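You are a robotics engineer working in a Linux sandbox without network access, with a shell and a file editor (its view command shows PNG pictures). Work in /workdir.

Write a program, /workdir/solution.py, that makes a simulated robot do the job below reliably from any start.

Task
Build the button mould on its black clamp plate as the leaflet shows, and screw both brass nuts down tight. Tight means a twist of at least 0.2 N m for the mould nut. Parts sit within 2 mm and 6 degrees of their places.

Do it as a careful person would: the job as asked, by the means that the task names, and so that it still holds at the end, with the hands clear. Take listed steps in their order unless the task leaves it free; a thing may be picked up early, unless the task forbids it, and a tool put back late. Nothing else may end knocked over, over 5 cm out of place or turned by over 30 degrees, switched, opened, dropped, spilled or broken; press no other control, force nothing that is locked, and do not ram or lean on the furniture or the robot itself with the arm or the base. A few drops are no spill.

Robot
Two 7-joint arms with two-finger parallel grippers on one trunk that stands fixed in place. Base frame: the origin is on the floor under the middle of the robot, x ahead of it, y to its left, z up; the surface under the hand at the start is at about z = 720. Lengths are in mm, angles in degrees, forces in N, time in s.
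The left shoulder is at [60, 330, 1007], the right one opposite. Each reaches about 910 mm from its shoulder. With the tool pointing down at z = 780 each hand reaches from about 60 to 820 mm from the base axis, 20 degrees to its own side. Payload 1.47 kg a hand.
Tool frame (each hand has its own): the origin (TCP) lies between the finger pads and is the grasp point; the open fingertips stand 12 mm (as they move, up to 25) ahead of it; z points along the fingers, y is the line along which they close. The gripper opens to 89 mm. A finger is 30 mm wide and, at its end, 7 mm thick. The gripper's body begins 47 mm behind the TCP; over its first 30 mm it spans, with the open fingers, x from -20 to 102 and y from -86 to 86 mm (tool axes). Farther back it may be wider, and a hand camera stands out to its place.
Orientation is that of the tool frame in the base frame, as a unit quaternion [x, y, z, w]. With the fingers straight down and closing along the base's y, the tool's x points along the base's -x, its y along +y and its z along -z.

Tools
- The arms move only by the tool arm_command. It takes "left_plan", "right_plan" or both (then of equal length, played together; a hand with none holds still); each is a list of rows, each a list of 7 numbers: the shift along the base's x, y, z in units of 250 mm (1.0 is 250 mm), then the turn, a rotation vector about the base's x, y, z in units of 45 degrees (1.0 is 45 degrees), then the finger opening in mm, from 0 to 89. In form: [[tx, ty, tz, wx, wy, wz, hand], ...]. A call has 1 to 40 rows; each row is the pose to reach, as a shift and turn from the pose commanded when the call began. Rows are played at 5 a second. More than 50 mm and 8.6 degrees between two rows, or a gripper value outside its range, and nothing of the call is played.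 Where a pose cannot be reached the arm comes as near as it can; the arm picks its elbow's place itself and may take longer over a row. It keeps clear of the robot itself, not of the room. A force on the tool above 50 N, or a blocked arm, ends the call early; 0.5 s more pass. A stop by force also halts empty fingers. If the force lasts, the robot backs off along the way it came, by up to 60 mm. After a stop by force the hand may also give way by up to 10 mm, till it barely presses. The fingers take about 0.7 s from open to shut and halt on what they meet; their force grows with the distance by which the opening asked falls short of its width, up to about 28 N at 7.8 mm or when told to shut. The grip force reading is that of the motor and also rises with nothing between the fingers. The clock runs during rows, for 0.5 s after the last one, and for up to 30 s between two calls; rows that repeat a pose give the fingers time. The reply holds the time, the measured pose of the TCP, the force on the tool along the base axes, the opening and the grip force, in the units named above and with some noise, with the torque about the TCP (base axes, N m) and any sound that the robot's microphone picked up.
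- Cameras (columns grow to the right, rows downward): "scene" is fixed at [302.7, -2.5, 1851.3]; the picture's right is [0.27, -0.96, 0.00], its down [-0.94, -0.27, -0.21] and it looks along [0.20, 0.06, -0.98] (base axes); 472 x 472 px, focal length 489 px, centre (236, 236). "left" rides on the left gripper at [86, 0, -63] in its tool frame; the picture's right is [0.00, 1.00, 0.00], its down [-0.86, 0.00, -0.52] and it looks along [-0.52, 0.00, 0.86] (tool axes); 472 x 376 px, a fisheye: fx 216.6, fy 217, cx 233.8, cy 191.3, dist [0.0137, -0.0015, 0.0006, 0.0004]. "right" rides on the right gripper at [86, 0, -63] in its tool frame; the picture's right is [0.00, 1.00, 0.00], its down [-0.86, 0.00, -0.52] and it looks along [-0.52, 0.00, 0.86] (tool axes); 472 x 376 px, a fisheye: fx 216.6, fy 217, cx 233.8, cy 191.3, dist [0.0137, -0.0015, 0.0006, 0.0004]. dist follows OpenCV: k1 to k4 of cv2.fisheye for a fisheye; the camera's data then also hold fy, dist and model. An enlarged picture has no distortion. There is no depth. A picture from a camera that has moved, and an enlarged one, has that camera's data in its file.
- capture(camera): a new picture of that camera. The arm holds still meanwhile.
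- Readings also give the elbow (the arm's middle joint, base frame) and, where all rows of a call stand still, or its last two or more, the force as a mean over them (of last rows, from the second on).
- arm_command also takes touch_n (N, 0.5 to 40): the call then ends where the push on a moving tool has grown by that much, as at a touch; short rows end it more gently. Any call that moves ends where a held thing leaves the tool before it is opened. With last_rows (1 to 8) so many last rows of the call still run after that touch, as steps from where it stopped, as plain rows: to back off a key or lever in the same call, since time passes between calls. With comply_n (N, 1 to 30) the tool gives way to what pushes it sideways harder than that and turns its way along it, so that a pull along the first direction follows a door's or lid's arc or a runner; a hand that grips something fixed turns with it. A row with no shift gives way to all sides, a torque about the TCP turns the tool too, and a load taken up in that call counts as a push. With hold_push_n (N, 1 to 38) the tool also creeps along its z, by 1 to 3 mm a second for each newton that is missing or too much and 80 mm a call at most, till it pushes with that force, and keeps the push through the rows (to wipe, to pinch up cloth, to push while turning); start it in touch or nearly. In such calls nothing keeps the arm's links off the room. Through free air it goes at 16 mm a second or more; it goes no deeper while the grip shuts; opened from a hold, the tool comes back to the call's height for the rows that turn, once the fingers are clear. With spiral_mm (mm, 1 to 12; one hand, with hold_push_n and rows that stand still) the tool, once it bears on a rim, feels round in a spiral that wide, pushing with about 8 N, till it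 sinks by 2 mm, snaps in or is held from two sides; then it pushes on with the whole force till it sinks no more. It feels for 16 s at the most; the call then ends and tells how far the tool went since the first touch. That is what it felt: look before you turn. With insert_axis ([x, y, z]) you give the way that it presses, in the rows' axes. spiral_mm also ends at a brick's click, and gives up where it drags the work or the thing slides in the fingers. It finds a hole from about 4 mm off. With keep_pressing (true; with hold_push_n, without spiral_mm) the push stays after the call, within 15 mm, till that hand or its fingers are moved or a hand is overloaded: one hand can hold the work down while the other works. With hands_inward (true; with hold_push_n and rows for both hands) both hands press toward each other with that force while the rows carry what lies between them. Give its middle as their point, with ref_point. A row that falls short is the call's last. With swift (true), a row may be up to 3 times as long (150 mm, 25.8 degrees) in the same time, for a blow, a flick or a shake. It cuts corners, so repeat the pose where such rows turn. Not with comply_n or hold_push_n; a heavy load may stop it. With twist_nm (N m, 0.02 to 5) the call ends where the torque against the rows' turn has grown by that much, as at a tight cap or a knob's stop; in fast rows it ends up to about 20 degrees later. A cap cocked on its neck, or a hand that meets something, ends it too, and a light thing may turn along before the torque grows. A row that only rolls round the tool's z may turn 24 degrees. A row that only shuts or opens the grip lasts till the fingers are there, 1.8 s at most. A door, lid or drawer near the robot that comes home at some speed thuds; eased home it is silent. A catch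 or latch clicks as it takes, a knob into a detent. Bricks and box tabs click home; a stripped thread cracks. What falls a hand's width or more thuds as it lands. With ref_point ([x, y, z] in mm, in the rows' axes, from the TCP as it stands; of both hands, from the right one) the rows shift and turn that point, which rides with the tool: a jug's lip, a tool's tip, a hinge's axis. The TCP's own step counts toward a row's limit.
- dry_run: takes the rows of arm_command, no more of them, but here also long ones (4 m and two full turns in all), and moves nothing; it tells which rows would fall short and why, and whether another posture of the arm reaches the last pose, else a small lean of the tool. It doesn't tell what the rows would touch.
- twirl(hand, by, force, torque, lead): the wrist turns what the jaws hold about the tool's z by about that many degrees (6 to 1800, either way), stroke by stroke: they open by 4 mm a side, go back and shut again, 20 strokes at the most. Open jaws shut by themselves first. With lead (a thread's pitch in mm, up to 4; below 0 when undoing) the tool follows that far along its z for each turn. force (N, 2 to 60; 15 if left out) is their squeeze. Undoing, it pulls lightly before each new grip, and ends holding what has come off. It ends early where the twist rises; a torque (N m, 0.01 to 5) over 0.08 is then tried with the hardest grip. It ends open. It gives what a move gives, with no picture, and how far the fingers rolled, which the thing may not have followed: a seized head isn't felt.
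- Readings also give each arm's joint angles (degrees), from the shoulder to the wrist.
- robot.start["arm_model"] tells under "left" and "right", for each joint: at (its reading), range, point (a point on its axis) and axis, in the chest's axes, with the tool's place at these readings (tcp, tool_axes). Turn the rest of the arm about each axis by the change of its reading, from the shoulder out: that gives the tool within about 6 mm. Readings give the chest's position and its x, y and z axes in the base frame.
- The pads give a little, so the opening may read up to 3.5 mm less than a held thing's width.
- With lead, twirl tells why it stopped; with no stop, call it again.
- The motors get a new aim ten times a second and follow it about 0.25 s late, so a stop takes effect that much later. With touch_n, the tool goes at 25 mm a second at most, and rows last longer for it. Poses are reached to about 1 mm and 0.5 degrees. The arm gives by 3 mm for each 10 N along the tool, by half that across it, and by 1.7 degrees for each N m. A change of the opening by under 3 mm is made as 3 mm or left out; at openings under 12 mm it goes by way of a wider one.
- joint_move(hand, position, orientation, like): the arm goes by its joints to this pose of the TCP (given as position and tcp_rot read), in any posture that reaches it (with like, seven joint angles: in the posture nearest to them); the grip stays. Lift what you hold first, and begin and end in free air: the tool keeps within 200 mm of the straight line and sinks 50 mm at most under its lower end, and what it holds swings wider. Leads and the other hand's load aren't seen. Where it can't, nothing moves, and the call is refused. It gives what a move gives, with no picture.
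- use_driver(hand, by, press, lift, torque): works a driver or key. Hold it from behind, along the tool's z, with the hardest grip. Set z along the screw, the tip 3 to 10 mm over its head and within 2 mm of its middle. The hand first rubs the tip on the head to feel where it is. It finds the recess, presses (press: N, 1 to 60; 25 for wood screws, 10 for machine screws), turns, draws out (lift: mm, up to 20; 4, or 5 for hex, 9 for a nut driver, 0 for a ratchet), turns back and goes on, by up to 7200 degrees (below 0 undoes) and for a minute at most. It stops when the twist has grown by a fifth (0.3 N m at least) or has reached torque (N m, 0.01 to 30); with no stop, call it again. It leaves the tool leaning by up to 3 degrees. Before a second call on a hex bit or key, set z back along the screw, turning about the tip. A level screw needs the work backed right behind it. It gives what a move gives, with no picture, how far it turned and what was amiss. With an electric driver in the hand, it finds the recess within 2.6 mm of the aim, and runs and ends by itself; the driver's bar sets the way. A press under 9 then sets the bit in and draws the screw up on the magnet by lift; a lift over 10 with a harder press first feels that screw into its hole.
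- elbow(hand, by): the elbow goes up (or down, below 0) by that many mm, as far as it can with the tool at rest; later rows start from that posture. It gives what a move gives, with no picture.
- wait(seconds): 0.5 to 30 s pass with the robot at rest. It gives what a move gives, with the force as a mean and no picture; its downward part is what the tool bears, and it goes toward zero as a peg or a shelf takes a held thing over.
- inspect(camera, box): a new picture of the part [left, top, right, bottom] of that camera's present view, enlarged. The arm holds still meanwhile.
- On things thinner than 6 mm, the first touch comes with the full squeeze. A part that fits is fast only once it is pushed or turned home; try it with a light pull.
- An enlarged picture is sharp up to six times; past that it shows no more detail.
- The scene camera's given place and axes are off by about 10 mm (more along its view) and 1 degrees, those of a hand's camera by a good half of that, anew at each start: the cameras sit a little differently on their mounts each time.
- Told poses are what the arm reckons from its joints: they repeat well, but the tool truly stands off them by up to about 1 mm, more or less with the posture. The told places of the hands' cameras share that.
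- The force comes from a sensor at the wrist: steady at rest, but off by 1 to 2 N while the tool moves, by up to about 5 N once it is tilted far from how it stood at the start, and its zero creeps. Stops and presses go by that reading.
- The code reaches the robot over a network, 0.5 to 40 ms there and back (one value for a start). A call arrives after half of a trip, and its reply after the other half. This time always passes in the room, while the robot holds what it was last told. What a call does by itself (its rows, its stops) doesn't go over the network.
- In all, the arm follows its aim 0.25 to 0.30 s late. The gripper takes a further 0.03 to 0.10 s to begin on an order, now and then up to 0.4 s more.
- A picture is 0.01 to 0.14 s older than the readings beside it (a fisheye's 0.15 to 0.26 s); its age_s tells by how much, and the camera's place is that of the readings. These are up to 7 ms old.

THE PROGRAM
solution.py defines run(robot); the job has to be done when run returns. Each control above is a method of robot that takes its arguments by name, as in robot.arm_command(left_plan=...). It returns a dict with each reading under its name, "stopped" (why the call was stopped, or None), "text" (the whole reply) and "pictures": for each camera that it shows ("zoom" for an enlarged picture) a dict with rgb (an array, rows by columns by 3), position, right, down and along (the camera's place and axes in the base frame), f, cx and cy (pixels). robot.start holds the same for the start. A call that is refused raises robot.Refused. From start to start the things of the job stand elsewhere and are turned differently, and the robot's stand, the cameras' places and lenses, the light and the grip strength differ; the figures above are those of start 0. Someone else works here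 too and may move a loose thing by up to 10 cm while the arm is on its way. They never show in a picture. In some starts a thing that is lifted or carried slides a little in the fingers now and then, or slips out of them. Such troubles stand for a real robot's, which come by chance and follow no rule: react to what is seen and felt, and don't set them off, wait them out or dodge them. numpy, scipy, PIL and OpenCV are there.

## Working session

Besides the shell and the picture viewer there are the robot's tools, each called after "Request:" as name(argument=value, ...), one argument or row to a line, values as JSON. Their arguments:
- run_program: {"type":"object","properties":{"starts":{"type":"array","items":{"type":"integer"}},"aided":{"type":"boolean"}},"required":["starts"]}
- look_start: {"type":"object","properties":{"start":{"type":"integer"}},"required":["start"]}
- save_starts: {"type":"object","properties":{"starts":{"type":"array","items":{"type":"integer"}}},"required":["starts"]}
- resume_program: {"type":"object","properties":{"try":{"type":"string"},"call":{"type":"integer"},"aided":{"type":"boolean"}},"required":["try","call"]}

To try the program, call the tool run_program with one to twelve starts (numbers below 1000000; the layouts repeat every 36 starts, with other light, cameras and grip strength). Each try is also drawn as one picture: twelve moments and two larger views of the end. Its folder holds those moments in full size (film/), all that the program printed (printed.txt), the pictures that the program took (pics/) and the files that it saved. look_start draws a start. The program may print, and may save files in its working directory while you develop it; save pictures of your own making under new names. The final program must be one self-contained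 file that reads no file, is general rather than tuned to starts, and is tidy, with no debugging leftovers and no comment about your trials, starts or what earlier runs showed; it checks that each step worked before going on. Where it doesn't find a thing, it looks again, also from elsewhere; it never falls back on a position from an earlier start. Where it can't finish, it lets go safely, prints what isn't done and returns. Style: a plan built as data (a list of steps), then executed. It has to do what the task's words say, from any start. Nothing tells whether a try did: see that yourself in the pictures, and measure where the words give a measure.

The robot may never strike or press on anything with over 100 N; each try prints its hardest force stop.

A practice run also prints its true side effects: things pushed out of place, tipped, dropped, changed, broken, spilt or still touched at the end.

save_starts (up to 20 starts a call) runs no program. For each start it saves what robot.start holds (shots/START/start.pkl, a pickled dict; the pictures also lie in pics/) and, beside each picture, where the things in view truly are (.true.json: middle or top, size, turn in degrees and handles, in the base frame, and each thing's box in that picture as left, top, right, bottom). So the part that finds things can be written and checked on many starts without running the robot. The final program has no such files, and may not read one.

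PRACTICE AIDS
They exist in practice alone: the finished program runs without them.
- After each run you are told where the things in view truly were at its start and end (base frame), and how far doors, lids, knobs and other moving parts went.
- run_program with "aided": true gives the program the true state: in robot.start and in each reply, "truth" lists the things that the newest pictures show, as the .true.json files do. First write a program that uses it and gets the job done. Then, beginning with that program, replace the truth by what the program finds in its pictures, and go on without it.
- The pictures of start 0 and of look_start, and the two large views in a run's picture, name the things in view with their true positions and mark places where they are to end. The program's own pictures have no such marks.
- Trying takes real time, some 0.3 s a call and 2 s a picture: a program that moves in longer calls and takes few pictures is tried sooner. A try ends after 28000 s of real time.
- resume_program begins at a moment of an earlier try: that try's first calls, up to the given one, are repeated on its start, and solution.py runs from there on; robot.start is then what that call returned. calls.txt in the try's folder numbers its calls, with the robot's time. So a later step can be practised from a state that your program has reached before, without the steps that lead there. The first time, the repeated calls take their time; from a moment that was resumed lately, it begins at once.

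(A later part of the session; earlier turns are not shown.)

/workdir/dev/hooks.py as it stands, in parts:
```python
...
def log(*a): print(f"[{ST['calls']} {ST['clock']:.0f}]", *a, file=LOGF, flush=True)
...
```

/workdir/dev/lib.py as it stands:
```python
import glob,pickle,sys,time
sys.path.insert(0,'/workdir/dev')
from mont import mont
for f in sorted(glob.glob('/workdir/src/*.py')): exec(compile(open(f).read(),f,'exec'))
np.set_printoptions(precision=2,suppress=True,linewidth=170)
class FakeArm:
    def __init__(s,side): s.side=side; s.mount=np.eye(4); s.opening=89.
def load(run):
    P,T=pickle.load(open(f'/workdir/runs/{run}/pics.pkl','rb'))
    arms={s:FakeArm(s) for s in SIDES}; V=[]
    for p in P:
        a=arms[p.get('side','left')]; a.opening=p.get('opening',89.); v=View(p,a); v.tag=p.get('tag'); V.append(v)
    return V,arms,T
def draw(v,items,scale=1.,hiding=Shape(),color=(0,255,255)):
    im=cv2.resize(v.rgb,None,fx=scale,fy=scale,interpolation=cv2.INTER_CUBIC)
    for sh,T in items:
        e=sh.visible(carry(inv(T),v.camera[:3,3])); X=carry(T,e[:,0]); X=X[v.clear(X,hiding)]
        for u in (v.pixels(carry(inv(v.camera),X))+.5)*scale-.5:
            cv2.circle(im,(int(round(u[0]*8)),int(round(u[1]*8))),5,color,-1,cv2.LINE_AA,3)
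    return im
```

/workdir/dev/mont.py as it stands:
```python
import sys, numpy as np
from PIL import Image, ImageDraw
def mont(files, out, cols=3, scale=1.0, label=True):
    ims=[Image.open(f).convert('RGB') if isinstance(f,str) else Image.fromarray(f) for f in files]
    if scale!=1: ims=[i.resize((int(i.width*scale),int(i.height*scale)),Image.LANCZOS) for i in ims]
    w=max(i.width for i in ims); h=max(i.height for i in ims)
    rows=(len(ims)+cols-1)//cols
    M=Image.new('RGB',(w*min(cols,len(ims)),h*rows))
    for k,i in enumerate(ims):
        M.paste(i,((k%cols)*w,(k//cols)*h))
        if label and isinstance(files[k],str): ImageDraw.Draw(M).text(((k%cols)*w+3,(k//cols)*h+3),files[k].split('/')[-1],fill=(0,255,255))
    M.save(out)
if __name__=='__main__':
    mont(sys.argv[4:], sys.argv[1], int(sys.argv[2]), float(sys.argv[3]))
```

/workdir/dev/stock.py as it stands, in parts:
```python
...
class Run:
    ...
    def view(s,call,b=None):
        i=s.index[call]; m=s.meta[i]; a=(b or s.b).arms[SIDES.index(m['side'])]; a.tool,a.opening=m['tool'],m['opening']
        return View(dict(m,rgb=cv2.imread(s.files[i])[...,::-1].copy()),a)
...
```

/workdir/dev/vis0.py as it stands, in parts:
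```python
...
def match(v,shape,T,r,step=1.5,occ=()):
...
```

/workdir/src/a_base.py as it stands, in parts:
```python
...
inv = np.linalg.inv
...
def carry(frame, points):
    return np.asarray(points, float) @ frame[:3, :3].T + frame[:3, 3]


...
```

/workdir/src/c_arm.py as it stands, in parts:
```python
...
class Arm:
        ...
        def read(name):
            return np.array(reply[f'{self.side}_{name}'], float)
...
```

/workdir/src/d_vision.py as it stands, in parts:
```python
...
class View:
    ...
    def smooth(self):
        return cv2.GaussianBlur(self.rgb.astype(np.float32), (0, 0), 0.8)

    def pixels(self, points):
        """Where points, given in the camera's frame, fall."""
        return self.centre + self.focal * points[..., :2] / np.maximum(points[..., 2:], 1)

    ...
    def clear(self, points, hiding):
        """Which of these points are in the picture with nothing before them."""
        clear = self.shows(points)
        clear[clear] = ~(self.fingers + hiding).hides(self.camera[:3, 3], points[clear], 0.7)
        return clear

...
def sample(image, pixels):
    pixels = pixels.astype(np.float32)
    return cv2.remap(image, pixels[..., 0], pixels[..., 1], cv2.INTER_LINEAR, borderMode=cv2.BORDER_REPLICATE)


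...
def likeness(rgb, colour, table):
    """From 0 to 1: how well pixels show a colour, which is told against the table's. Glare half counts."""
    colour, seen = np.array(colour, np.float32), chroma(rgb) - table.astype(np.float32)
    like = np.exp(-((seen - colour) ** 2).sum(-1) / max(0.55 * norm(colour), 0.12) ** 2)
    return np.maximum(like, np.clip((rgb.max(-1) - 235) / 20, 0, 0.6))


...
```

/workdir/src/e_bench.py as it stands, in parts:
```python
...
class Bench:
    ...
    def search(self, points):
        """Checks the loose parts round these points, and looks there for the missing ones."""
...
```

Request:
run_program(
  starts=[6,1,3,4],
  aided=true,
)

```text
start 6: the program ran to its end; ended at 3112 s after 1666 calls; force stops 0; side effects: none; picture: runs/026_start6/film.png
truly, at the start (base frame, mm): ejector plate middle [509.0, -3.0, 725.0], turned 76.0 degrees; retainer plate middle [513.0, 173.0, 725.0], turned -98.0 degrees; core plate middle [713.0, 147.0, 729.0], turned -70.0 degrees; cavity plate middle [518.0, -181.0, 731.0], turned -14.0 degrees; riser block middle [645.0, 272.0, 738.0], turned -64.0 degrees; ejector pin middle [835.0, -18.0, 754.0], turned -90.0 degrees; return spring middle [575.0, 289.0, 728.0], turned 95.0 degrees; core insert middle [620.0, -10.0, 730.0], turned 119.0 degrees; guide pillar middle [605.0, -115.0, 738.0], turned 178.0 degrees; riser block middle [882.0, 121.0, 738.0], turned -162.0 degrees; ejector pin middle [835.0, -66.0, 754.0], turned -90.0 degrees; return spring middle [701.0, 35.0, 728.0], turned 162.0 degrees; core insert middle [637.0, -187.0, 730.0], turned -82.0 degrees; guide pillar middle [541.0, -335.0, 738.0], turned 136.0 degrees; sprue bush middle [598.0,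 -350.0, 737.0], turned -126.0 degrees; locating ring middle [743.0, -310.0, 725.0], turned 68.0 degrees
truly, at the end (base frame, mm): ejector plate middle [710.0, -100.0, 739.0], turned 90.0 degrees; retainer plate middle [809.0, -184.0, 745.0], turned -33.0 degrees; core plate middle [710.0, -99.0, 779.0], turned 90.0 degrees; cavity plate middle [710.0, -99.0, 799.0], turned 90.0 degrees; riser block middle [711.0, -37.0, 752.0], turned -92.0 degrees; ejector pin middle [806.0, -49.0, 725.0], turned -168.0 degrees; return spring middle [710.0, -137.0, 752.0], turned 75.0 degrees; core insert middle [711.0, -83.0, 790.0], turned 39.0 degrees; guide pillar middle [561.0, -37.0, 725.0], turned -132.0 degrees; riser block middle [710.0, -162.0, 752.0], turned 90.0 degrees; ejector pin middle [611.0, -84.0, 724.0], turned 68.0 degrees; return spring middle [700.0, 18.0, 727.0], turned 154.0 degrees; core insert middle [710.0, -116.0, 790.0], turned 173.0 degrees; guide pillar middle [726.0, -148.0, 792.0], turned 124.0 degrees; sprue bush middle [710.0, -100.0, 805.0], turned 76.0 degrees; locating ring middle [710.0, -100.0, 815.0], turned 53.0 degrees
 held thing left the tool; the commanded pose is now the measured one).
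Trouble with the ejector pin: the right hand did not get there (out of reach).
Trouble with the ejector pin: no ejector pin was found.
Trouble with the ejector pin: the right hand did not get there (out of reach).
Trouble with the ejector pin: the right hand did not get there (out of reach).
Trouble with the ejector pin: no ejector pin was found.
Trouble with the ejector pin: the right hand did not get there (out of reach).
Trouble with the retainer plate: the right hand did not get there (stopped in row 15 (right hand): the held thing left the tool; the commanded pose is now the measured one).
Trouble with the return spring: the right hand did not get there (injected drop).
Trouble with the return spring: no hand can get at the return spring.
Trouble with the return spring: the right hand did not get there (stopped in row 6 (right hand): the held thing left the tool; the commanded pose is now the measured one).
Trouble with the return spring: the right hand did not get there (stopped in row 5 (right hand): the held thing left the tool; the commanded pose is now the measured one).
Trouble with the return spring: no hand can get at the return spring.
Trouble with the return spring: the right hand did not get there (injected drop).
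Trouble with the riser block: the left hand did not get there (injected drop).
Trouble with the riser block: the left hand did not get there (stopped in row 4 (left hand): the held thing left the tool; the commanded pose is now the measured one).
Trouble with the riser block: the left hand did not get there (injected drop).
Trouble with the core plate: the right hand did not get there (stopped in row 6 (right hand): the held thing left the tool; the commanded pose is now the measured one).
Trouble with the core insert: the right hand did not get there (injected drop).
Trouble with the core insert: the right hand did not get there (injected drop).
Trouble with the guide pillar: the right hand did not get there (injected drop).
Trouble with the guide pillar: the right hand did not get there (injected drop).
Trouble with the sprue bush: the right hand did not get there (injected drop).
Trouble with the locating ring: the right hand did not get there (injected drop).
Trouble with the mould nut: the right hand did not get there (injected drop).
Trouble with the mould nut: the right hand did not get there (injected drop).
The mould is built and both nuts are tight.

start 1: the program ran to its end; ended at 3689 s after 2137 calls; force stops 0; side effects: none; picture: runs/026_start1/film.png
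truly, at the start (base frame, mm): ejector plate middle [381.0, 263.0, 725.0], turned -82.0 degrees; retainer plate middle [348.0, 448.0, 725.0], turned 170.0 degrees; core plate middle [620.0, 387.0, 729.0], turned -80.0 degrees; cavity plate middle [386.0, 59.0, 731.0], turned -82.0 degrees; riser block middle [745.0, 389.0, 738.0], turned -80.0 degrees; return spring middle [466.0, 308.0, 728.0], turned -140.0 degrees; core insert middle [677.0, 57.0, 730.0], turned 115.0 degrees; guide pillar middle [683.0, 136.0, 738.0], turned 146.0 degrees; riser block middle [505.0, 376.0, 738.0], turned -84.0 degrees; return spring middle [789.0, -9.0, 728.0], turned 25.0 degrees; core insert middle [438.0, -99.0, 730.0], turned 71.0 degrees; guide pillar middle [535.0, 283.0, 738.0], turned 75.0 degrees; sprue bush middle [565.0, -248.0, 737.0], turned -108.0 degrees; locating ring middle [700.0, -139.0, 725.0], turned -50.0 degrees; mould nut middle [623.0, -77.0, 727.0], turned 88.0 degrees; mould nut middle [459.0, -255.0, 727.0], turned -4.0 degrees
truly, at the end (base frame, mm): ejector plate middle [610.0, 100.0, 739.0], turned -90.0 degrees; retainer plate middle [610.0, 100.0, 749.0], turned 89.0 degrees; core plate middle [610.0, 100.0, 779.0], turned -90.0 degrees; cavity plate middle [610.0, 100.0, 799.0], turned 90.0 degrees; riser block middle [610.0, 37.0, 752.0], turned -90.0 degrees; return spring middle [610.0, 138.0, 762.0], turned 121.0 degrees; core insert middle [677.0, 57.0, 730.0], turned 115.0 degrees; guide pillar middle [626.0, 51.0, 792.0], turned 173.0 degrees; riser block middle [610.0, 163.0, 752.0], turned -90.0 degrees; ejector pin middle [487.0, 133.0, 724.0], turned -105.0 degrees; return spring middle [675.0, 60.0, 748.0], turned -1.0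 degrees; core insert middle [611.0, 116.0, 790.0], turned 47.0 degrees; sprue bush middle [611.0, 100.0, 805.0], turned -50.0 degrees; locating ring middle [611.0, 99.0, 815.0], turned -6.0 degrees; mould nut middle [610.0, 163.0, 816.0], turned 84.0 degrees; mould nut middle [610.0, 37.0, 816.0], turned 20.0 degrees
Trouble with the ejector plate: the ejector plate has moved.
Trouble with the ejector pin: the left hand did not get there (injected drop).
Trouble with the ejector pin: no hand can get at the ejector pin.
Trouble with the ejector pin: no hand can get at the ejector pin.
Trouble with the ejector pin: no hand can get at the ejector pin.
Trouble with the ejector pin: no hand can get at the ejector pin.
Trouble with the ejector pin: the left hand did not get there (injected drop).
Trouble with the return spring: the left hand did not get there (injected drop).
Trouble with the return spring: the left hand did not get there (injected drop).
Trouble with the return spring: no return spring was found.
Trouble with the return spring: no return spring was found.
Trouble with the return spring: no return spring was found.
Trouble with the return spring: the return spring has moved.
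Trouble with the riser block: the left hand did not get there (injected drop).
Trouble with the riser block: the left hand did not get there (injected drop).
Trouble with the core insert: the left hand did not get there (injected drop).
Trouble with the core insert: no core insert was found.
Trouble with the core insert: no core insert was found.
Trouble with the core insert: no core insert was found.
Trouble with the core insert: the right hand did not get there (injected drop).
Trouble with the core insert: no hand can get at the core insert.
Trouble with the guide pillar: the right hand did not get there (injected drop).
Trouble with the guide pillar: the fallen guide pillar has moved.
Trouble with the guide pillar: the right hand did not get there (injected drop).
Trouble with the sprue bush: the right hand did not get there (injected drop).
Trouble with the locating ring: the right hand did not get there (injected drop).
Trouble with the mould nut: the left hand did not get there (injected drop).
Trouble with the mould nut: the right hand did not get there (injected drop).
The mould is built and both nuts are tight.

start 3: the program ran to its end; ended at 2432 s after 1170 calls; force stops 0; side effects: none; picture: runs/026_start3/film.png
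truly, at the start (base frame, mm): ejector plate middle [492.0, 25.0, 725.0], turned 7.0 degrees; retainer plate middle [726.0, 291.0, 725.0], turned -131.0 degrees; core plate middle [599.0, 260.0, 729.0], turned 80.0 degrees; cavity plate middle [607.0, -361.0, 731.0], turned -159.0 degrees; riser block middle [362.0, 128.0, 738.0], turned 146.0 degrees; ejector pin middle [735.0, -18.0, 754.0], turned -90.0 degrees; return spring middle [488.0, -206.0, 728.0], turned 168.0 degrees; core insert middle [609.0, -248.0, 730.0], turned -13.0 degrees; guide pillar middle [619.0, 39.0, 738.0], turned 98.0 degrees; riser block middle [474.0, 111.0, 738.0], turned -93.0 degrees; ejector pin middle [735.0, -66.0, 754.0], turned -90.0 degrees; return spring middle [400.0, -9.0, 728.0], turned 37.0 degrees; core insert middle [754.0, -412.0, 730.0], turned -15.0 degrees; guide pillar middle [519.0, -121.0, 738.0], turned 82.0 degrees; sprue bush middle [362.0, -376.0, 737.0], turned 9.0 degrees; locating ring middle [436.0, -304.0, 725.0], turned 137.0 degrees
truly, at the end (base frame, mm): ejector plate middle [610.0, -99.0, 739.0], turned 90.0 degrees; retainer plate middle [610.0, -100.0, 749.0], turned 90.0 degrees; core plate middle [599.0, 260.0, 729.0], turned 80.0 degrees; cavity plate middle [341.0, -89.0, 731.0], turned -90.0 degrees; riser block middle [446.0, 63.0, 738.0], turned 45.0 degrees; ejector pin middle [610.0, -117.0, 770.0], turned -96.0 degrees; return spring middle [610.0, -61.0, 762.0], turned -116.0 degrees; core insert middle [609.0, -248.0, 730.0], turned -13.0 degrees; guide pillar middle [619.0, 39.0, 738.0], turned 98.0 degrees; riser block middle [610.0, -37.0, 752.0], turned -90.0 degrees; ejector pin middle [611.0, -83.0, 770.0], turned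 109.0 degrees; return spring middle [621.0, -155.0, 742.0], turned -16.0 degrees; core insert middle [754.0, -412.0, 730.0], turned -15.0 degrees; guide pillar middle [400.0, 45.0, 738.0], turned 82.0 degrees; sprue bush middle [362.0, -376.0, 737.0], turned 9.0 degrees; locating ring middle [436.0, -304.0, 725.0], turned 137.0 degrees
Trouble with the ejector plate: the ejector plate has moved.
Trouble with the ejector pin: the right hand did not get there (injected drop).
Trouble with the ejector pin: the right hand did not get there (injected drop).
Trouble with the return spring: the left hand did not get there (injected drop).
Trouble with the return spring: the right hand did not get there (injected drop).
Trouble with the return spring: no hand can get at the return spring.
Trouble with the return spring: no hand can get at the return spring.
Trouble with the return spring: no hand can get at the return spring.
Trouble with the return spring: no hand can get at the return spring.
Trouble with the riser block: the left hand did not get there (injected drop).
Trouble with the riser block: the right hand did not get there (injected drop).
Trouble with the riser block: the riser block does not go in.
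Trouble with the riser block: the riser block does not go in.
Trouble with the riser block: the riser block does not go in.
Trouble with the riser block: the riser block does not go in.
Giving up: the riser block could not be fitted.
Not done: the riser block at (-63, 0, 14) on the clamp plate.
Not done: the core plate at (0, 0, 50) on the clamp plate.
Not done: the core insert at (17, 0, 60) on the clamp plate.
Not done: the core insert at (-17, 0, 60) on the clamp plate.
Not done: the guide pillar at (49, 16, 54) on the clamp plate.
Not done: the guide pillar at (-49, -16, 54) on the clamp plate.
Not done: the cavity plate at (0, 0, 68) on the clamp plate.
Not done: the sprue bush at (0, 0, 68) on the clamp plate.
Not done: the locating ring at (0, 0, 90) on the clamp plate.
Not done: the mould nut at (63, 0, 90) on the clamp plate.
Not done: the mould nut at (-63, 0, 90) on the clamp plate.

start 4: the program ran to its end; ended at 2590 s after 1470 calls; force stops 0; side effects: none; picture: runs/026_start4/film.png
truly, at the start (base frame, mm): ejector plate middle [579.0, 208.0, 725.0], turned -103.0 degrees; retainer plate middle [640.0, 326.0, 725.0], turned -5.0 degrees; core plate middle [708.0, 175.0, 729.0], turned 104.0 degrees; cavity plate middle [590.0, -449.0, 731.0], turned 2.0 degrees; riser block middle [387.0, 98.0, 738.0], turned -84.0 degrees; ejector pin middle [785.0, 32.0, 754.0], turned -90.0 degrees; return spring middle [571.0, -145.0, 728.0], turned 130.0 degrees; core insert middle [790.0, 76.0, 730.0], turned 132.0 degrees; guide pillar middle [585.0, -212.0, 738.0], turned -23.0 degrees; riser block middle [555.0, 22.0, 738.0], turned 179.0 degrees; ejector pin middle [785.0, -16.0, 754.0], turned -90.0 degrees; return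 spring middle [845.0, 213.0, 728.0], turned 107.0 degrees; core insert middle [512.0, -61.0, 730.0], turned -86.0 degrees; guide pillar middle [696.0, -354.0, 738.0], turned -10.0 degrees; sprue bush middle [455.0, -81.0, 737.0], turned -33.0 degrees; locating ring middle [711.0, -403.0, 725.0], turned 173.0 degrees
truly, at the end (base frame, mm): ejector plate middle [660.0, -50.0, 739.0], turned -90.0 degrees; retainer plate middle [660.0, -50.0, 749.0], turned -90.0 degrees; core plate middle [660.0, -50.0, 779.0], turned 90.0 degrees; cavity plate middle [594.0, -447.0, 731.0], turned 3.0 degrees; riser block middle [661.0, -112.0, 752.0], turned -90.0 degrees; ejector pin middle [660.0, -33.0, 770.0], turned -90.0 degrees; return spring middle [661.0, -12.0, 762.0], turned -65.0 degrees; core insert middle [644.0, -35.0, 798.0], turned 140.0 degrees; guide pillar middle [650.0, -172.0, 725.0], turned 68.0 degrees; riser block middle [660.0, 14.0, 752.0], turned -90.0 degrees; ejector pin middle [551.0, -60.0, 724.0], turned 75.0 degrees; core insert middle [554.0, -113.0, 731.0], turned -78.0 degrees; guide pillar middle [644.0, -1.0, 792.0], turned -167.0 degrees; sprue bush middle [455.0, -81.0, 737.0], turned -33.0 degrees; locating ring middle [711.0, -403.0, 725.0], turned 173.0 degrees; mould nut middle [727.0, -196.0, 727.0], turned -164.0 degrees
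Trouble with the ejector pin: the right hand did not get there (injected drop).
Trouble with the ejector pin: the right hand did not get there (out of reach).
Trouble with the ejector pin: no ejector pin was found.
Trouble with the ejector pin: the right hand did not get there (out of reach).
Trouble with the ejector pin: the right hand did not get there (out of reach).
Trouble with the ejector pin: no ejector pin was found.
Trouble with the ejector pin: the right hand did not get there (out of reach).
Trouble with the retainer plate: the retainer plate has moved.
Trouble with the return spring: the right hand did not get there (injected drop).
Trouble with the return spring: the left hand did not get there (injected drop).
Trouble with the return spring: no return spring was found.
Trouble with the return spring: no return spring was found.
Trouble with the return spring: no return spring was found.
Trouble with the return spring: no return spring was found.
Trouble with the riser block: the right hand did not get there (injected drop).
Trouble with the riser block: the right hand did not get there (injected drop).
Trouble with the core insert: the right hand did not get there (injected drop).
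Trouble with the core insert: the left hand did not get there (injected drop).
Trouble with the core insert: the core insert has moved.
Trouble with the core insert: something is in the way of the fingers at the core insert.
Trouble with the core insert: the fingers missed the core insert.
Trouble with the core insert: the fingers missed the core insert.
Trouble with the guide pillar: the right hand did not get there (injected drop).
Trouble with the guide pillar: the right hand did not get there (injected drop).
Trouble with the cavity plate: the cavity plate does not go in.
Trouble with the cavity plate: the cavity plate does not go in.
Trouble with the cavity plate: the cavity plate does not go in.
Trouble with the cavity plate: the cavity plate does not go in.
Trouble with the cavity plate: the cavity plate does not go in.
Giving up: the cavity plate could not be fitted.
Not done: the cavity plate at (0, 0, 68) on the clamp plate.
Not done: the sprue bush at (0, 0, 68) on the clamp plate.
Not done: the locating ring at (0, 0, 90) on the clamp plate.
Not done: the mould nut at (63, 0, 90) on the clamp plate.
Not done: the mould nut at (-63, 0, 90) on the clamp plate.
```

```bash
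cd /workdir && cat > dev/drops.py <<'E'
import sys,re,glob
for d in sys.argv[1:]:
    print('==',d); cur=[]; head=''
    def flush():
        if any('DROP' in x or 'SLIP' in x or 'T:' in x for x in cur): print(head,' | '.join(cur)[:int(420)])
    for l in open(d+'/log.txt'):
        m=re.match(r'\[(\d+) \d+\] (.*)',l.rstrip())
        if not m: 
            if 'Error' in l: cur.append('T:'+l.strip())
            continue
        c,t=m.groups()
        if t.startswith('checkpoint'): flush(); cur=[]; head=f'#{t.split()[1]}@{c}'
        elif t.startswith('DROP'): cur.append('DROP'+str([round(float(x)) for x in re.search(r'\[(.*)\]',t)[1].split()]).replace(' ',''))
        elif t.startswith('TROUBLE'):
            if 'injected' in t: continue
            s='SLIP' if 'left the tool' in t else 'T:'+re.sub(r'the (\w+ )?(ejector|return|core|guide|sprue|mould|riser|locating|cavity|retainer) \w+ ?|did not get there','',t[8:])[:22]
            if cur and cur[-1].startswith(s): cur[-1]+='+'
            else: cur.append(s)
        elif t.startswith('stock') and 'new [(' in t: cur.append(re.sub(r"ejector |return |core |guide |mould |locating |'| ",'',t.split('new ')[1])[1:-1].replace('fallen','F'))
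        elif t.startswith(('LIFT','SHIFT','SKIP','GIVING')): cur.append(t.split()[0])
    flush()
E
python dev/drops.py runs/026_*
```

```text
== runs/026_start1
#0@74 T:has moved | (plate,375,339,720,100)
#1@112 DROP[540,117,911] | (Fpin,489,133,718,166) | SHIFT | SHIFT | SHIFT | SHIFT | SHIFT | SHIFT | T:no hand can get at  | SHIFT | SHIFT | SHIFT | SHIFT | SHIFT | SHIFT | T:no hand can get at  | SHIFT | SHIFT | SHIFT | SHIFT | SHIFT | SHIFT | T:no hand can get at  | SHIFT | SHIFT | SHIFT | SHIFT | SHIFT | SHIFT | T:no hand can get at  | SKIPPING
#2@543 DROP[732,183,842] | (pin,736,182,724,90)
#4@610 DROP[498,88,872] | (spring,482,68,720,0)
#5@658 DROP[663,69,876] | T:no return spring was f++ | (spring,677,62,720,0) | T:has moved | SKIPPING
#6@948 DROP[506,373,890] | (Friserblock,522,323,720,136) | LIFT | (insert,439,-99,720,0)
#7@1141 DROP[729,357,890] | (riserblock,748,385,720,103)
#9@1224 DROP[442,-101,877]
#10@1355 T:no core insert was fou++ | (Finsert,678,56,713,0) | SHIFT | DROP[534,5,871] | (nut,551,-39,720,0) | SHIFT | SHIFT | SHIFT | SHIFT | SHIFT | SHIFT | T:no hand can get at  | SKIPPING
#11@1677 DROP[525,131,891] | (Fpillar,508,104,720,-3) | SHIFT | LIFT | T:has moved | LIFT
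#12@1789 DROP[486,-165,891] | (Fpillar,480,-187,720,67) | LIFT
#14@1884 DROP[568,-247,787] | (spruebush,566,-247,720,0)
#15@1927 DROP[589,78,875] | (ring,507,56,720,0),(nut,469,62,720,0)
#16@1980 DROP[611,163,870] | (nut,624,289,720,0)
#17@2059 DROP[487,-171,875] | (nut,512,-111,720,0)
== runs/026_start3
#0@76 T:has moved | (plate,516,58,720,6)
#1@114 DROP[548,-119,911] | (Fpin,529,-152,720,-123) | LIFT
#2@185 DROP[727,-23,843] | (pin,734,-18,724,90)
#4@252 DROP[610,22,872] | (spring,616,20,720,0)
#5@301 DROP[611,-182,872] | (spring,618,-155,734,0) | SHIFT | SHIFT | SHIFT | SHIFT | SHIFT | SHIFT | T:no hand can get at  | SHIFT | SHIFT | SHIFT | SHIFT | SHIFT | SHIFT | T:no hand can get at  | SHIFT | SHIFT | SHIFT | SHIFT | SHIFT | SHIFT | T:no hand can get at  | SHIFT | SHIFT | SHIFT | SHIFT | SHIFT | SHIFT | T:no hand can get at  | SKIPPING
#6@733 DROP[358,131,854] | (riserblock,363,129,720,149)
#7@782 DROP[537,-121,891] | (riserblock,483,-112,733,109) | T:does not go in | (Friserblock,478,-76,720,97),(nut,473,-121,720,0) | LIFT | T:does not go in | (riserblock,447,64,720,45) | T:does not go in | (riserblock,446,65,720,45) | T:does not go in | GIVING
== runs/026_start4
#1@97 DROP[625,-53,913] | T:the right hand  (out o
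#2@281 T:no ejector pin was fou | T:the right hand  (out o+ | T:no ejector pin was fou | T:the right hand  (out o | SKIPPING
#3@487 T:has moved | (retainerplate,675,362,720,172)
#4@527 DROP[630,-112,872] | (spring,627,-112,734,0)
#5@576 DROP[660,-48,875] | T:no return spring was f+++ | SKIPPING
#6@864 DROP[587,-2,890] | (riserblock,570,38,720,32)
#7@917 DROP[539,-56,890] | (riserblock,556,-42,720,83)
#9@991 DROP[619,-104,878]
#10@1009 DROP[656,-61,882] | T:has moved | T:something is in the wa | T:the fingers missed + | SKIPPING
#11@1076 DROP[574,-20,891] | (Fpillar,581,13,720,95) | LIFT
#12@1146 DROP[625,-150,891]
#13@1162 T:does not go in | (cavityplate,591,-449,720,2) | T:does not go in | (cavityplate,591,-449,720,2) | T:does not go in | (cavityplate,590,-449,720,2) | T:does not go in | (cavityplate,593,-447,720,2) | T:does not go in | GIVING
== runs/026_start6
#1@97 DROP[699,-85,913] | T:has moved+ | SLIP | T:the right hand  (out o | SKIPPING
#2@320 T:no ejector pin was fou | T:the right hand  (out o+ | T:no ejector pin was fou | T:the right hand  (out o | SKIPPING
#3@545 SLIP
#4@564 DROP[701,3,876] | (Fspring,699,18,720,64) | SHIFT | SHIFT | SHIFT | SHIFT | SHIFT | SHIFT | T:no hand can get at  | SHIFT | SLIP | (plate,526,-12,720,118) | SHIFT | SHIFT | SHIFT | SHIFT | SLIP | (plate,525,-18,720,14) | SHIFT | SHIFT | SHIFT | SHIFT | SHIFT | SHIFT | T:no hand can get at  | SKIPPING
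#5@878 DROP[608,158,876] | (spring,529,231,720,0)
#6@923 DROP[671,156,893] | (riserblock,677,280,720,120) | SLIP | (riserblock,679,279,720,120)
#7@1058 SHIFT | DROP[859,114,891] | (Friserblock,848,87,720,3) | SHIFT | LIFT
#8@1149 SLIP | (plate,532,39,720,61)
#9@1198 DROP[419,9,879] | (insert,360,9,720,0)
#10@1243 DROP[662,-191,877] | (insert,611,-207,720,0)
#11@1290 DROP[597,-145,891]
#12@1306 DROP[597,-99,891] | (Fpillar,611,-124,720,77) | LIFT
#14@1398 DROP[631,-121,892] | (Fspruebush,628,-34,720,-122) | LIFT
#15@1468 DROP[742,-310,760] | (ring,742,-310,720,0)
#16@1510 DROP[612,-150,878] | (nut,612,-169,720,0)
#17@1590 SHIFT | DROP[691,-312,872] | (nut,709,-328,720,0)
```

```bash
cd /workdir && sed -n '/checkpoint 1 /,/checkpoint 2 /p' runs/026_start4/log.txt | cut -c1-250 | grep -v "check [0-9]" | head -42; sed -n '/checkpoint 3 /,/checkpoint 4 /p' runs/026_start6/log.txt | cut -c1-200 | tail -5
```

```text
[97 158] checkpoint 1 real 219 cpu 48
[97 158] STEP ejector pin (17, 0, 20) right 5.1 [785.29 -15.56 724.    30.05] lean 30 hold [-12.31   0.    70.83] yaw at seat 30
[100 165]   overhead [-0.4   0.44  0.  ] 1.0
[103 170]   hover [-0.25 -0.08  0.  ] 0.98
[105 174]   shut 6.1 [ 0.21  0.66  0.04  0.04 -0.11 -0.06] [-0.1  0.2 -0.3] [-0.02 -0.04 -0.03]
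[106 174]   noted [ 0.08 -0.36  0.   -0.   -0.    0.  ]  6.1 truth [ 0.05 -0.29  0.19] tilt 0
[108 178]     !sound thud
[109 180] DROP at [624.65 -53.37 912.85] opening 0.0
[109 180] TROUBLE the right hand did not get there (injected drop)
[119 186]   rated [('fallen ejector pin', 0.4, 0.76, 551, -51, 720, 179), ('fallen ejector pin', 0.4, 0.66, 549, -52, 723, 1), ('ejector pin', 0.71, 0.34, 698, -139, 734, 0), ('ejector pin', 0.71, 0.34, 697, 39, 734, 0)]
[123 201]    close fallen ejector pin 0.42 0.64 0.56 [ 551.44  -50.32  720.     -0.     -0.   -179.28]
[123 201]    close fallen ejector pin 0.42 0.37 0.52 [547.67 -51.62 720.     0.     0.    -2.41]
[123 201]    close fallen ejector pin 0.19 0.27 0.3 [532.02 -54.2  730.09 -28.79  14.04  -1.12]
[123 201]    close fallen ejector pin 0.19 0.25 0.4 [ 530.84  -54.16  731.03  -29.14  -17.45 -169.21]
[123 201]    close fallen ejector pin 0.42 0.56 0.62 [551.56 -51.05 722.65  -4.73  -0.03 179.72]
[123 201]    close fallen ejector pin 0.42 0.52 0.55 [547.76 -51.85 719.1   -0.05  -2.34  -1.89]
[123 201]    close fallen ejector pin 0.19 0.3 0.32 [532.58 -54.28 729.74 -28.59  17.63  -1.27]
[123 201]    close fallen ejector pin 0.19 0.4 0.44 [ 529.47  -54.12  729.48  -32.95  -17.02 -166.72]
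[127 210]    close fallen ejector pin 0.28 0.55 0.51 [ 704.12 -119.88  734.      0.      0.    -89.75]
[127 210]    close fallen ejector pin 0.28 0.41 0.44 [ 704.13 -121.77  734.      0.      0.     89.94]
[127 210]    close ejector pin 0.19 0.47 0.45 [ 703.34 -128.78  734.      0.      0.      0.  ]
[127 210]    close fallen ejector pin 0.22 0.4 0.29 [ 677.43 -146.83  734.      0.      0.      0.72]
[127 210]    close fallen ejector pin 0.28 0.51 0.51 [ 704.16 -119.72  732.83    0.85    0.86  -89.73]
[127 210]    close fallen ejector pin 0.28 0.44 0.48 [ 704.01 -121.15  736.68   -5.89    5.88   89.48]
[127 210]    close ejector pin 0.19 0.45 0.51 [ 703.81 -129.31  730.18    0.56   -0.45    0.  ]
[127 210]    close fallen ejector pin 0.22 0.29 0.94 [ 679.76 -142.99  725.97    0.04   -6.92   -0.18]
[132 225]    close fallen ejector pin 0.25 0.55 0.5 [703.9   20.67 734.     0.     0.    89.82]
[132 225]    close fallen ejector pin 0.25 0.37 0.4 [703.88  20.48 734.     0.     0.   -89.53]
[132 225]    close fallen ejector pin 0.18 0.42 0.28 [677.79  44.15 733.93   0.     0.     1.18]
[132 225]    close ejector pin 0.59 0.21 0.25 [702.33  47.71 734.     0.     0.     0.  ]
[132 225]    close fallen ejector pin 0.25 0.5 0.48 [703.77  20.53 736.56  -3.62   3.61  89.56]
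[132 225]    close fallen ejector pin 0.25 0.4 0.47 [704.    22.19 731.22  11.38  11.43 -88.35]
[132 225]    close fallen ejector pin 0.18 0.28 0.82 [679.23  45.27 729.11   0.17 -11.58  -0.36]
[132 225]    close ejector pin 0.59 0.25 0.29 [703.86  47.7  733.99   2.16  -1.97   0.  ]
[136 236]    close fallen ejector pin 0.25 0.4 0.3 [ 728.78  105.18  736.38   -4.39   -1.49 -164.35]
[136 236]    close fallen ejector pin 0.25 0.35 0.33 [727.35  99.2  736.45   1.07  -3.03  14.15]
[136 236]    close fallen ejector pin 0.25 0.35 0.33 [725.8  103.35 737.93   0.     0.    15.25]
[136 236]    close fallen ejector pin 0.25 0.28 0.26 [ 726.98  105.74  737.85    0.27    2.06 -164.81]
[136 236]    close fallen ejector pin 0.25 0.3 0.42 [ 728.34  105.4   729.62   -0.98   -1.45 -168.78]
[136 236]    close fallen ejector pin 0.25 0.33 0.29 [727.46  98.42 734.49   0.93  -2.    14.56]
[136 236]    close fallen ejector pin 0.25 0.33 0.34 [724.98 103.86 732.29  -0.27   2.05  12.96]
[136 236]    close fallen ejector pin 0.25 0.26 0.3 [ 728.93  104.84  729.01    9.86    3.33 -164.4 ]
[564 895]   check 44.0 [-0.39 -0.25 43.32  0.21 -0.7   0.14] 0.17
[564 895]   check 48.0 [-0.03  0.3  49.31  0.17  0.14 -0.34] 0.2
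[564 895]   check 52.0 [-0.33  0.04 50.27  0.06 -1.1  -0.62] 0.2
[564 895]   check 56.0 [ 0.63 -0.93 56.9   0.07  0.68  0.6 ] 0.2
[564 895] checkpoint 4 real 1226 cpu 486
```

```bash
cd /workdir && sed -n '/checkpoint 1 /,/checkpoint 2 /p' runs/026_start4/log.txt | cut -c1-250 | grep -vE "check [0-9]|close " | sed -n 11,24p; sed -n '/checkpoint 3 /,/checkpoint 4 /p' runs/026_start6/log.txt | cut -c1-200 | grep -E "check (0|4|8)"; python dev/mont.py /tmp/a.png 4 0.55 runs/026_start4/ov/0121_close{00,10}.jpg runs/026_start4/ov/0125_close13.jpg runs/026_start6/ov/056*_check.jpg
```

```text
[136 236] stock 16 of 17 gone ['ejector pin'] new []
[177 264]   rated [('ejector pin', 0.6, 0.38, 785, -111, 724, 90), ('fallen ejector pin', 0.28, 0.51, 687, 252, 720, 14), ('ejector pin', 0.63, 0.43, 703, 122, 738, 0), ('ejector pin', 0.63, 0.43, 703, 122, 738, 0)]
[192 332]     MISS [37.57 10.06 -5.76 -0.19 -1.17  2.17] [ 0.1 -0.2  0.2]
[193 332]     MISS [37.54 10.56 -6.17 -0.31 -1.17  2.27] [ 0.1 -0.3  0. ]
[193 332] TROUBLE the right hand did not get there (out of reach)
[237 360]   rated [('ejector pin', 0.78, 0.35, 621, -140, 734, 0), ('fallen ejector pin', 0.27, 0.57, 704, 21, 734, 90), ('fallen ejector pin', 0.47, 0.57, 552, -48, 720, 178), ('ejector pin', 0.63, 0.35, 622, -140, 734, 0)]
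[258 441] stock 16 of 17 gone [] new []
[258 441] STEP ejector pin (17, 0, 20) right 5.1 [785.31  32.69 724.    30.05] lean 30 hold [-12.31   0.    70.83] yaw at seat 30
[261 449]   overhead [-0.39 -0.13  0.  ] 1.0
[264 454]   hover [-0.11  0.12  0.  ] 1.0
[266 458]   shut 6.1 [-0.04  0.4   0.01  0.01 -0.11  0.05] [ 0.  -0.1 -0.3] [ 0.05 -0.01  0.  ]
[267 458]   noted [-0.08 -0.21 -0.   -0.    0.   -0.  ]  6.1 truth [-0.04 -0.3   0.23] tilt 0
[270 462]   mould [-0.12  0.01  0.05] 0.94 at point [-0.02 -0.12]
[273 468]   in hand [-0.04 -0.02  0.03  0.    0.03 -0.  ] (0, 0, 0, 1.0) 6.1 truth [ 0.4  -0.18 -0.1 ] tilt 0
[564 895]   check 0.0 [  0.61  -0.55 -10.1   -0.36   0.11   0.13] 0.0
[564 895]   check 4.0 [-1.03  0.89 -0.12  0.   -0.64  0.11] 0.45
[564 895]   check 8.0 [1.94 1.76 8.11 0.03 0.95 0.02] 0.38
[564 895]   check 40.0 [ 0.07 -0.01 40.23  0.02 -0.68  0.59] 0.17
[564 895]   check 44.0 [-0.39 -0.25 43.32  0.21 -0.7   0.14] 0.17
[564 895]   check 48.0 [-0.03  0.3  49.31  0.17  0.14 -0.34] 0.2
```

View /tmp/a.png

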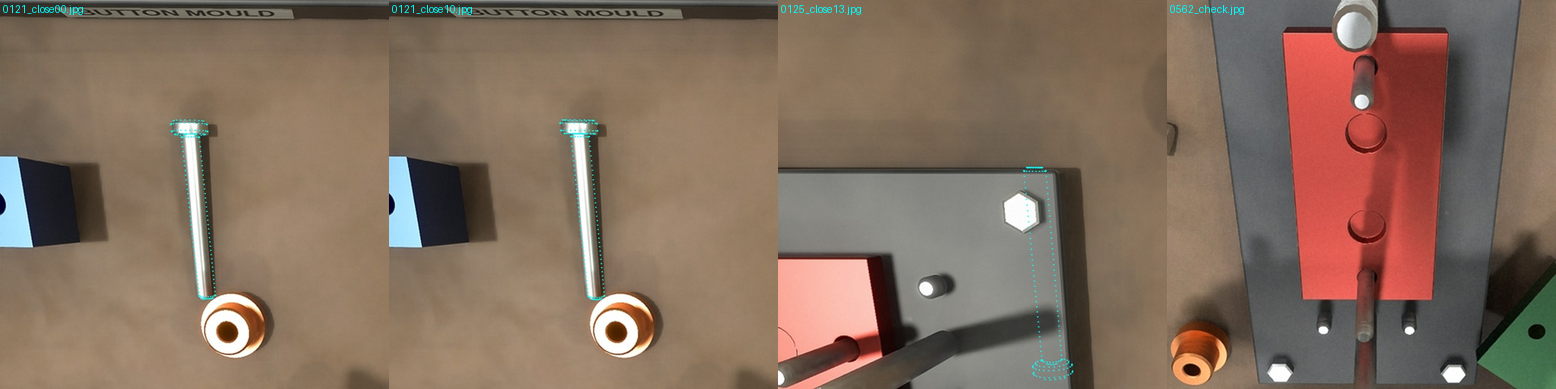

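```bash
cd /workdir && sed -n '/checkpoint 5 /,/checkpoint 6 /p' runs/026_start4/log.txt | cut -c1-250 | grep -E "rated" | head -3;  sed -n '/checkpoint 10 /,/checkpoint 11 /p' runs/026_start4/log.txt | cut -c1-200 | grep -vE "close " | sed -n 7,32p; ls runs/026_start4/ov | awk -F_ '$1>583 && $1<600 || $1>1015 && $1<1050' | tr '\n' ' '
```

```text
[599 970]   rated [('return spring', 0.54, 1.0, 654, -61, 754, 0), ('fallen return spring', 0.12, 0.47, 698, 40, 734, 1), ('fallen return spring', 0.12, 0.46, 621, 40, 734, 180), ('fallen return spring', 0.14, 0.41, 554, 1, 756, 173)]
[664 1039]   rated [('fallen return spring', 0.09, 0.67, 907, -265, 720, 159), ('fallen return spring', 0.15, 0.54, 773, -202, 745, 180), ('fallen return spring', 0.14, 0.56, 772, -178, 745, 90), ('fallen return spring', 0.13, 0.57, 646, -16, 754, 90
[724 1103]   rated [('return spring', 0.48, 1.0, 654, -62, 754, 0), ('fallen return spring', 0.15, 0.56, 659, -463, 742, 1), ('fallen return spring', 0.12, 0.59, 658, -425, 742, 2), ('fallen return spring', 0.14, 0.5, 368, 98, 756, -177)]
[1021 1571]   mould [-0.51 -0.03 -0.08] 0.79 at point [ 0.   -0.51]
[1023 1574] DROP at [656.49 -61.48 881.8 ] opening 0.0
[1023 1574] TROUBLE the left hand did not get there (injected drop)
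[1027 1577]   check 0.0 [-0.22  1.35 -0.01 -0.46 -0.11 -0.  ] 0.29
[1027 1577]   check 4.0 [ 0.89 -0.14  3.72 -0.24 -0.7  -0.  ] 0.55
[1027 1577]   check 8.0 [ 0.86 -0.26  5.35 -0.07 -0.5   0.  ] 0.55
[1027 1577]   check 12.0 [ 0.85 -0.39  7.5   0.36  0.    0.  ] 0.48
[1027 1577]   check 16.0 [ 0.87 -0.03 14.96 -0.27  0.03  0.  ] 0.4
[1027 1577]   check 20.0 [ 0.52 -0.16 20.12 -0.22 -0.57 -0.  ] 0.4
[1033 1584] stock 8 of 8 gone [] new []
[1033 1584] STEP core insert (-17, 0, 60) right 1.6 [660.52 -67.33 785.35  75.04] lean 0 hold [ 0.    0.   35.46] yaw at seat 75
[1035 1588]   overhead [-0.08  0.39  0.  ] 0.56
[1038 1592]   hover [-0.35 -0.29  0.  ] 0.31
[1038 1592] TROUBLE the core insert has moved
[1043 1596] stock 8 of 8 gone [] new []
[1043 1596] STEP core insert (-17, 0, 60) right 2.2 [660.86 -67.29 785.35  45.04] lean 0 hold [-6.    0.   35.46] yaw at seat 45
[1045 1599]   overhead [-0.24  0.7   0.  ] 0.55
[1048 1603]   hover [2.83 0.03 0.  ] 0.5
[1049 1606]   TOUCH at grip [ 0.12  0.58 -3.28 -0.17 -0.07  0.01] [ 0.8 -0.5 -1.6]
[1050 1607] TROUBLE something is in the way of the fingers at the core insert
[1055 1609] stock 8 of 8 gone [] new []
[1055 1609] STEP core insert (-17, 0, 60) right 2.3 [660.57 -66.37 783.97 105.04] lean 0 hold [ 0.    0.   35.46] yaw at seat 105
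[1057 1614]   overhead [-0.75  0.53  0.  ] 0.57
[1060 1619]   hover [2.13 0.32 0.  ] 0.44
[1062 1622]   shut 0.0 [-0.05  0.43 -0.18 -0.12  0.07 -0.07] [ 1.  -0.9 -1.6] [0.12 0.17 0.  ]
[1063 1624] TROUBLE the fingers missed the core insert
0585_note.jpg 0591_check.jpg 1018_note.jpg 1021_mould.jpg 1025_check.jpg 1035_over.jpg 1038_hover.jpg 1045_over.jpg 1048_hover.jpg 
```

```bash
cd /workdir && python dev/mont.py /tmp/a.png 4 0.55 runs/026_start4/ov/0591_check.jpg runs/026_start4/ov/{1025_check,1035_over,1048_hover}.jpg; sed -n '/checkpoint 4 /,/checkpoint 6 /p' runs/026_start4/log.txt | cut -c1-150 | grep -E "STEP|DROP|check [0-9]" | head -30
```

```text
[527 853] STEP return spring (38, 0, 34) right 4.3 [ 571.02 -144.81  720.      0.  ] lean 0 hold [ 0.    0.   29.92] yaw at seat 90
[539 878] DROP at [ 630.35 -111.84  872.08] opening 0.0
[545 884]   check 0 [ 0.35 -0.41 -0.28  0.1   0.09  0.  ] 0.08
[545 884]   check 4 [-0.24 -0.69  4.15  0.19 -0.06  0.  ] 0.11
[545 884]   check 8 [ 0.15 -0.55  8.15  0.1   0.06 -0.  ] 0.12
[545 884]   check 12 [ 0.3  -1.6  11.75  0.41  0.06  0.  ] 0.13
[545 884]   check 16 [-0.21 -0.5  15.96  0.16 -0.06  0.  ] 0.2
[545 884]   check 20 [-0.62 -0.23 20.21  0.08 -0.16  0.  ] 0.21
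[545 884]   check 24 [ 0.83 -0.07 23.81  0.03  0.24 -0.  ] 0.22
[545 884]   check 28 [ 0.49 -0.42 28.19  0.14  0.09 -0.  ] 0.18
[554 894] STEP return spring (38, 0, 34) right 13.8 [ 626.82 -112.22  734.     15.  ] lean 0 hold [-6.    0.   29.92] yaw at seat 90
[576 932]   check 0 [ 0.2  -0.54  0.31  0.08  0.08  0.  ] 1.0
[576 932] STEP return spring (-38, 0, 34) left 10.8 [846.16 213.16 720.   -30.  ] lean 30 hold [-6.46  0.   34.08] yaw at seat -90
[588 957] DROP at [659.83 -47.65 875.45] opening 0.0
[593 962]   check 0 [-1.07  0.43  0.34 -0.11 -0.31  0.  ] 0.04
[593 962]   check 4 [-1.53  0.35  3.45 -0.07 -0.12  0.  ] 0.07
[593 962]   check 8 [ 0.04 -0.34  8.25  0.14  0.01  0.  ] 0.09
[593 962]   check 12 [ 0.6  -0.32 11.87  0.09  0.16 -0.  ] 0.24
[593 962]   check 16 [ 0.64 -0.62 15.47  0.11  0.15  0.  ] 0.22
[593 962]   check 20 [-0.49 -0.98 20.06  0.14  0.34  0.  ] 0.18
[593 962]   check 24 [-0.06 -0.56 24.05  0.11  0.2   0.  ] 0.17
[593 962]   check 28 [-0.26  0.15 27.98 -0.04  0.01 -0.  ] 0.12
```

View /tmp/a.png

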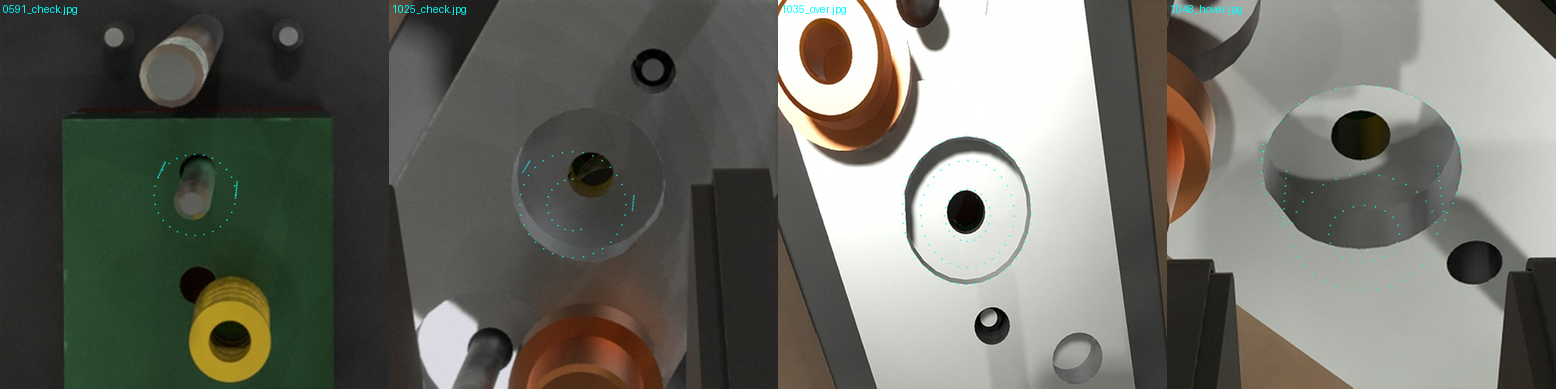

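```bash
cd /workdir && cat > dev/q5.py <<'E'
exec(open('/workdir/dev/stock.py').read())
import re,collections
st=collections.defaultdict(list)
for d in sorted(glob.glob('/workdir/runs/02[456]_*')):
    R=Run(d.split('/')[-1]); L=open(d+'/log.txt').read().splitlines()
    cases={c:(k,p,h) for c,t,k,p,h in R.cases('check')}
    last=''; kind=None
    for i,l in enumerate(L):
        m=re.match(r'\[(\d+) \d+\]\s+(\w+) (.*)',l)
        if not m: continue
        if m[2] in('lowered','tighten','TROUBLE'): last=m[2]
        if m[2]=='check' and m[3].startswith(('0 ','0.0 ')):
            c=int(m[1]); best=0
            for l2 in L[i:i+30]:
                if l2.startswith(f'[{c} ') and ' check ' in l2: best=max(best,float(l2.split()[-1]))
            c0=max(x for x in cases if x<c); k,p,h=cases[c0]
            lk=[]
            for v in (R.view(c0),R.view(c)):
                P=carry(p,k.face.edges[:,0]); P=P[v.clear(P,h)]
                if len(P)>3:
                    rgb=sample(v.smooth(),v.pixels(carry(inv(v.camera),P))[None]); lk.append(likeness(rgb,k.colour,v.arm.table_chroma).mean())
            st[k.name,last!='TROUBLE'].append((best,max(lk,default=-1)))
for k in sorted(st):
    a=np.array(st[k]); s=np.sort(a,0)
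    print(k,len(a),'share',s[:3,0] if k[1] else s[-4:,0],'colour',s[:3,1] if k[1] else s[-4:,1])
E
python dev/q5.py
```

```text
('cavity plate', False) 2 share [0.57 0.58] colour [0.21 0.34]
('cavity plate', True) 12 share [0.89 0.92 0.92] colour [0.81 0.82 0.82]
('core insert', False) 3 share [0.48 0.5  0.55] colour [0.   0.35 0.6 ]
('core insert', True) 23 share [0.82 0.91 0.92] colour [0.69 0.76 0.81]
('core plate', True) 13 share [0.87 0.88 0.9 ] colour [0.9  0.91 0.93]
('ejector pin', False) 6 share [0.46 0.48 0.5  0.56] colour [-1. -1. -1. -1.]
('ejector pin', True) 27 share [0.77 0.95 0.96] colour [-1. -1. -1.]
('ejector plate', False) 1 share [0.14] colour [0.26]
('ejector plate', True) 16 share [0.78 0.81 0.83] colour [0.77 0.77 0.77]
('guide pillar', False) 5 share [0.42 0.47 0.51 0.54] colour [0.99 0.99 1.   1.  ]
('guide pillar', True) 24 share [0.88 0.9  0.91] colour [0.98 0.98 0.99]
('locating ring', False) 1 share [0.16] colour [0.06]
('locating ring', True) 12 share [0.82 0.83 0.86] colour [0.98 0.98 0.99]
('mould nut', False) 2 share [0.25 0.29] colour [0.53 0.6 ]
('mould nut', True) 22 share [0.91 0.95 0.96] colour [0.71 0.78 0.85]
('retainer plate', False) 1 share [0.45] colour [-1.]
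('retainer plate', True) 14 share [0.99 0.99 0.99] colour [0.94 0.95 0.95]
('return spring', False) 9 share [0.32 0.34 0.35 0.42] colour [0.01 0.01 0.02 0.31]
('return spring', True) 26 share [0.7  0.97 0.98] colour [0.32 0.32 0.33]
('riser block', False) 3 share [0.22 0.29 0.31] colour [0.19 0.22 0.22]
('riser block', True) 30 share [0.92 0.96 0.99] colour [0.97 0.98 0.98]
('sprue bush', False) 1 share [0.14] colour [0.6]
('sprue bush', True) 12 share [0.91 0.94 0.96] colour [0.97 0.97 0.97]
```

```bash
cd /workdir && python - <<'E'
import glob,re,numpy as np,pickle
for d in sorted(glob.glob('runs/02[1-6]_*')):
    try: cl=pickle.load(open(sorted(glob.glob(d+'/state_*.pkl'))[0],'rb'))['arms'][0][4]
    except Exception: continue
    raw=open(d+'/raw.txt').read(); L=open(d+'/log.txt').read().splitlines(); out=[]; step=''
    for i,l in enumerate(L):
        if 'STEP' in l or 'SHIFT' in l: step=' '.join(l.split()[3:5])
        m=re.match(r'\[(\d+) .*!stopped .*\((\w+) hand\): the held thing left',l)
        if m:
            p=re.search(rf'^{m[1]} arm_command.*?{m[2]}_position: \[(.*?)\]',raw,re.S|re.M); p=np.array(p[1].split(','),float)
            loc=(np.linalg.inv(cl)@np.r_[p,1])[:3]
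            out.append(f"{step.split()[-1] if 'plate' not in step else step[:4]}:z{loc[2]:.0f},{'OVER' if abs(loc[0])<115 and abs(loc[1])<65 else 'away'}")
    if out: print(d[5:],out)
E
```

```text
022_start2 ['reta:z146,away', 'spring:z152,OVER', 'nut:z79,away']
022_start5 ['spring:z34,away']
022_start6 ['reta:z144,away', 'spring:z156,OVER']
024_start6 ['pin:z90,away', 'spring:z155,away']
024_start8 ['ejec:z149,OVER', 'core:z150,away', 'nut:z43,away']
025_start0 ['spring:z152,OVER', 'spring:z152,away']
025_start12 ['pin:z89,away', 'pin:z193,OVER']
025_start13 ['cavi:z152,OVER', 'nut:z153,away']
025_start6 ['block:z174,away', 'nut:z150,away', 'nut:z150,away', 'nut:z150,away']
026_start6 ['pin:z167,OVER', 'reta:z147,OVER', 'core:z150,away', 'core:z149,away', 'block:z172,away', 'core:z153,away']
```

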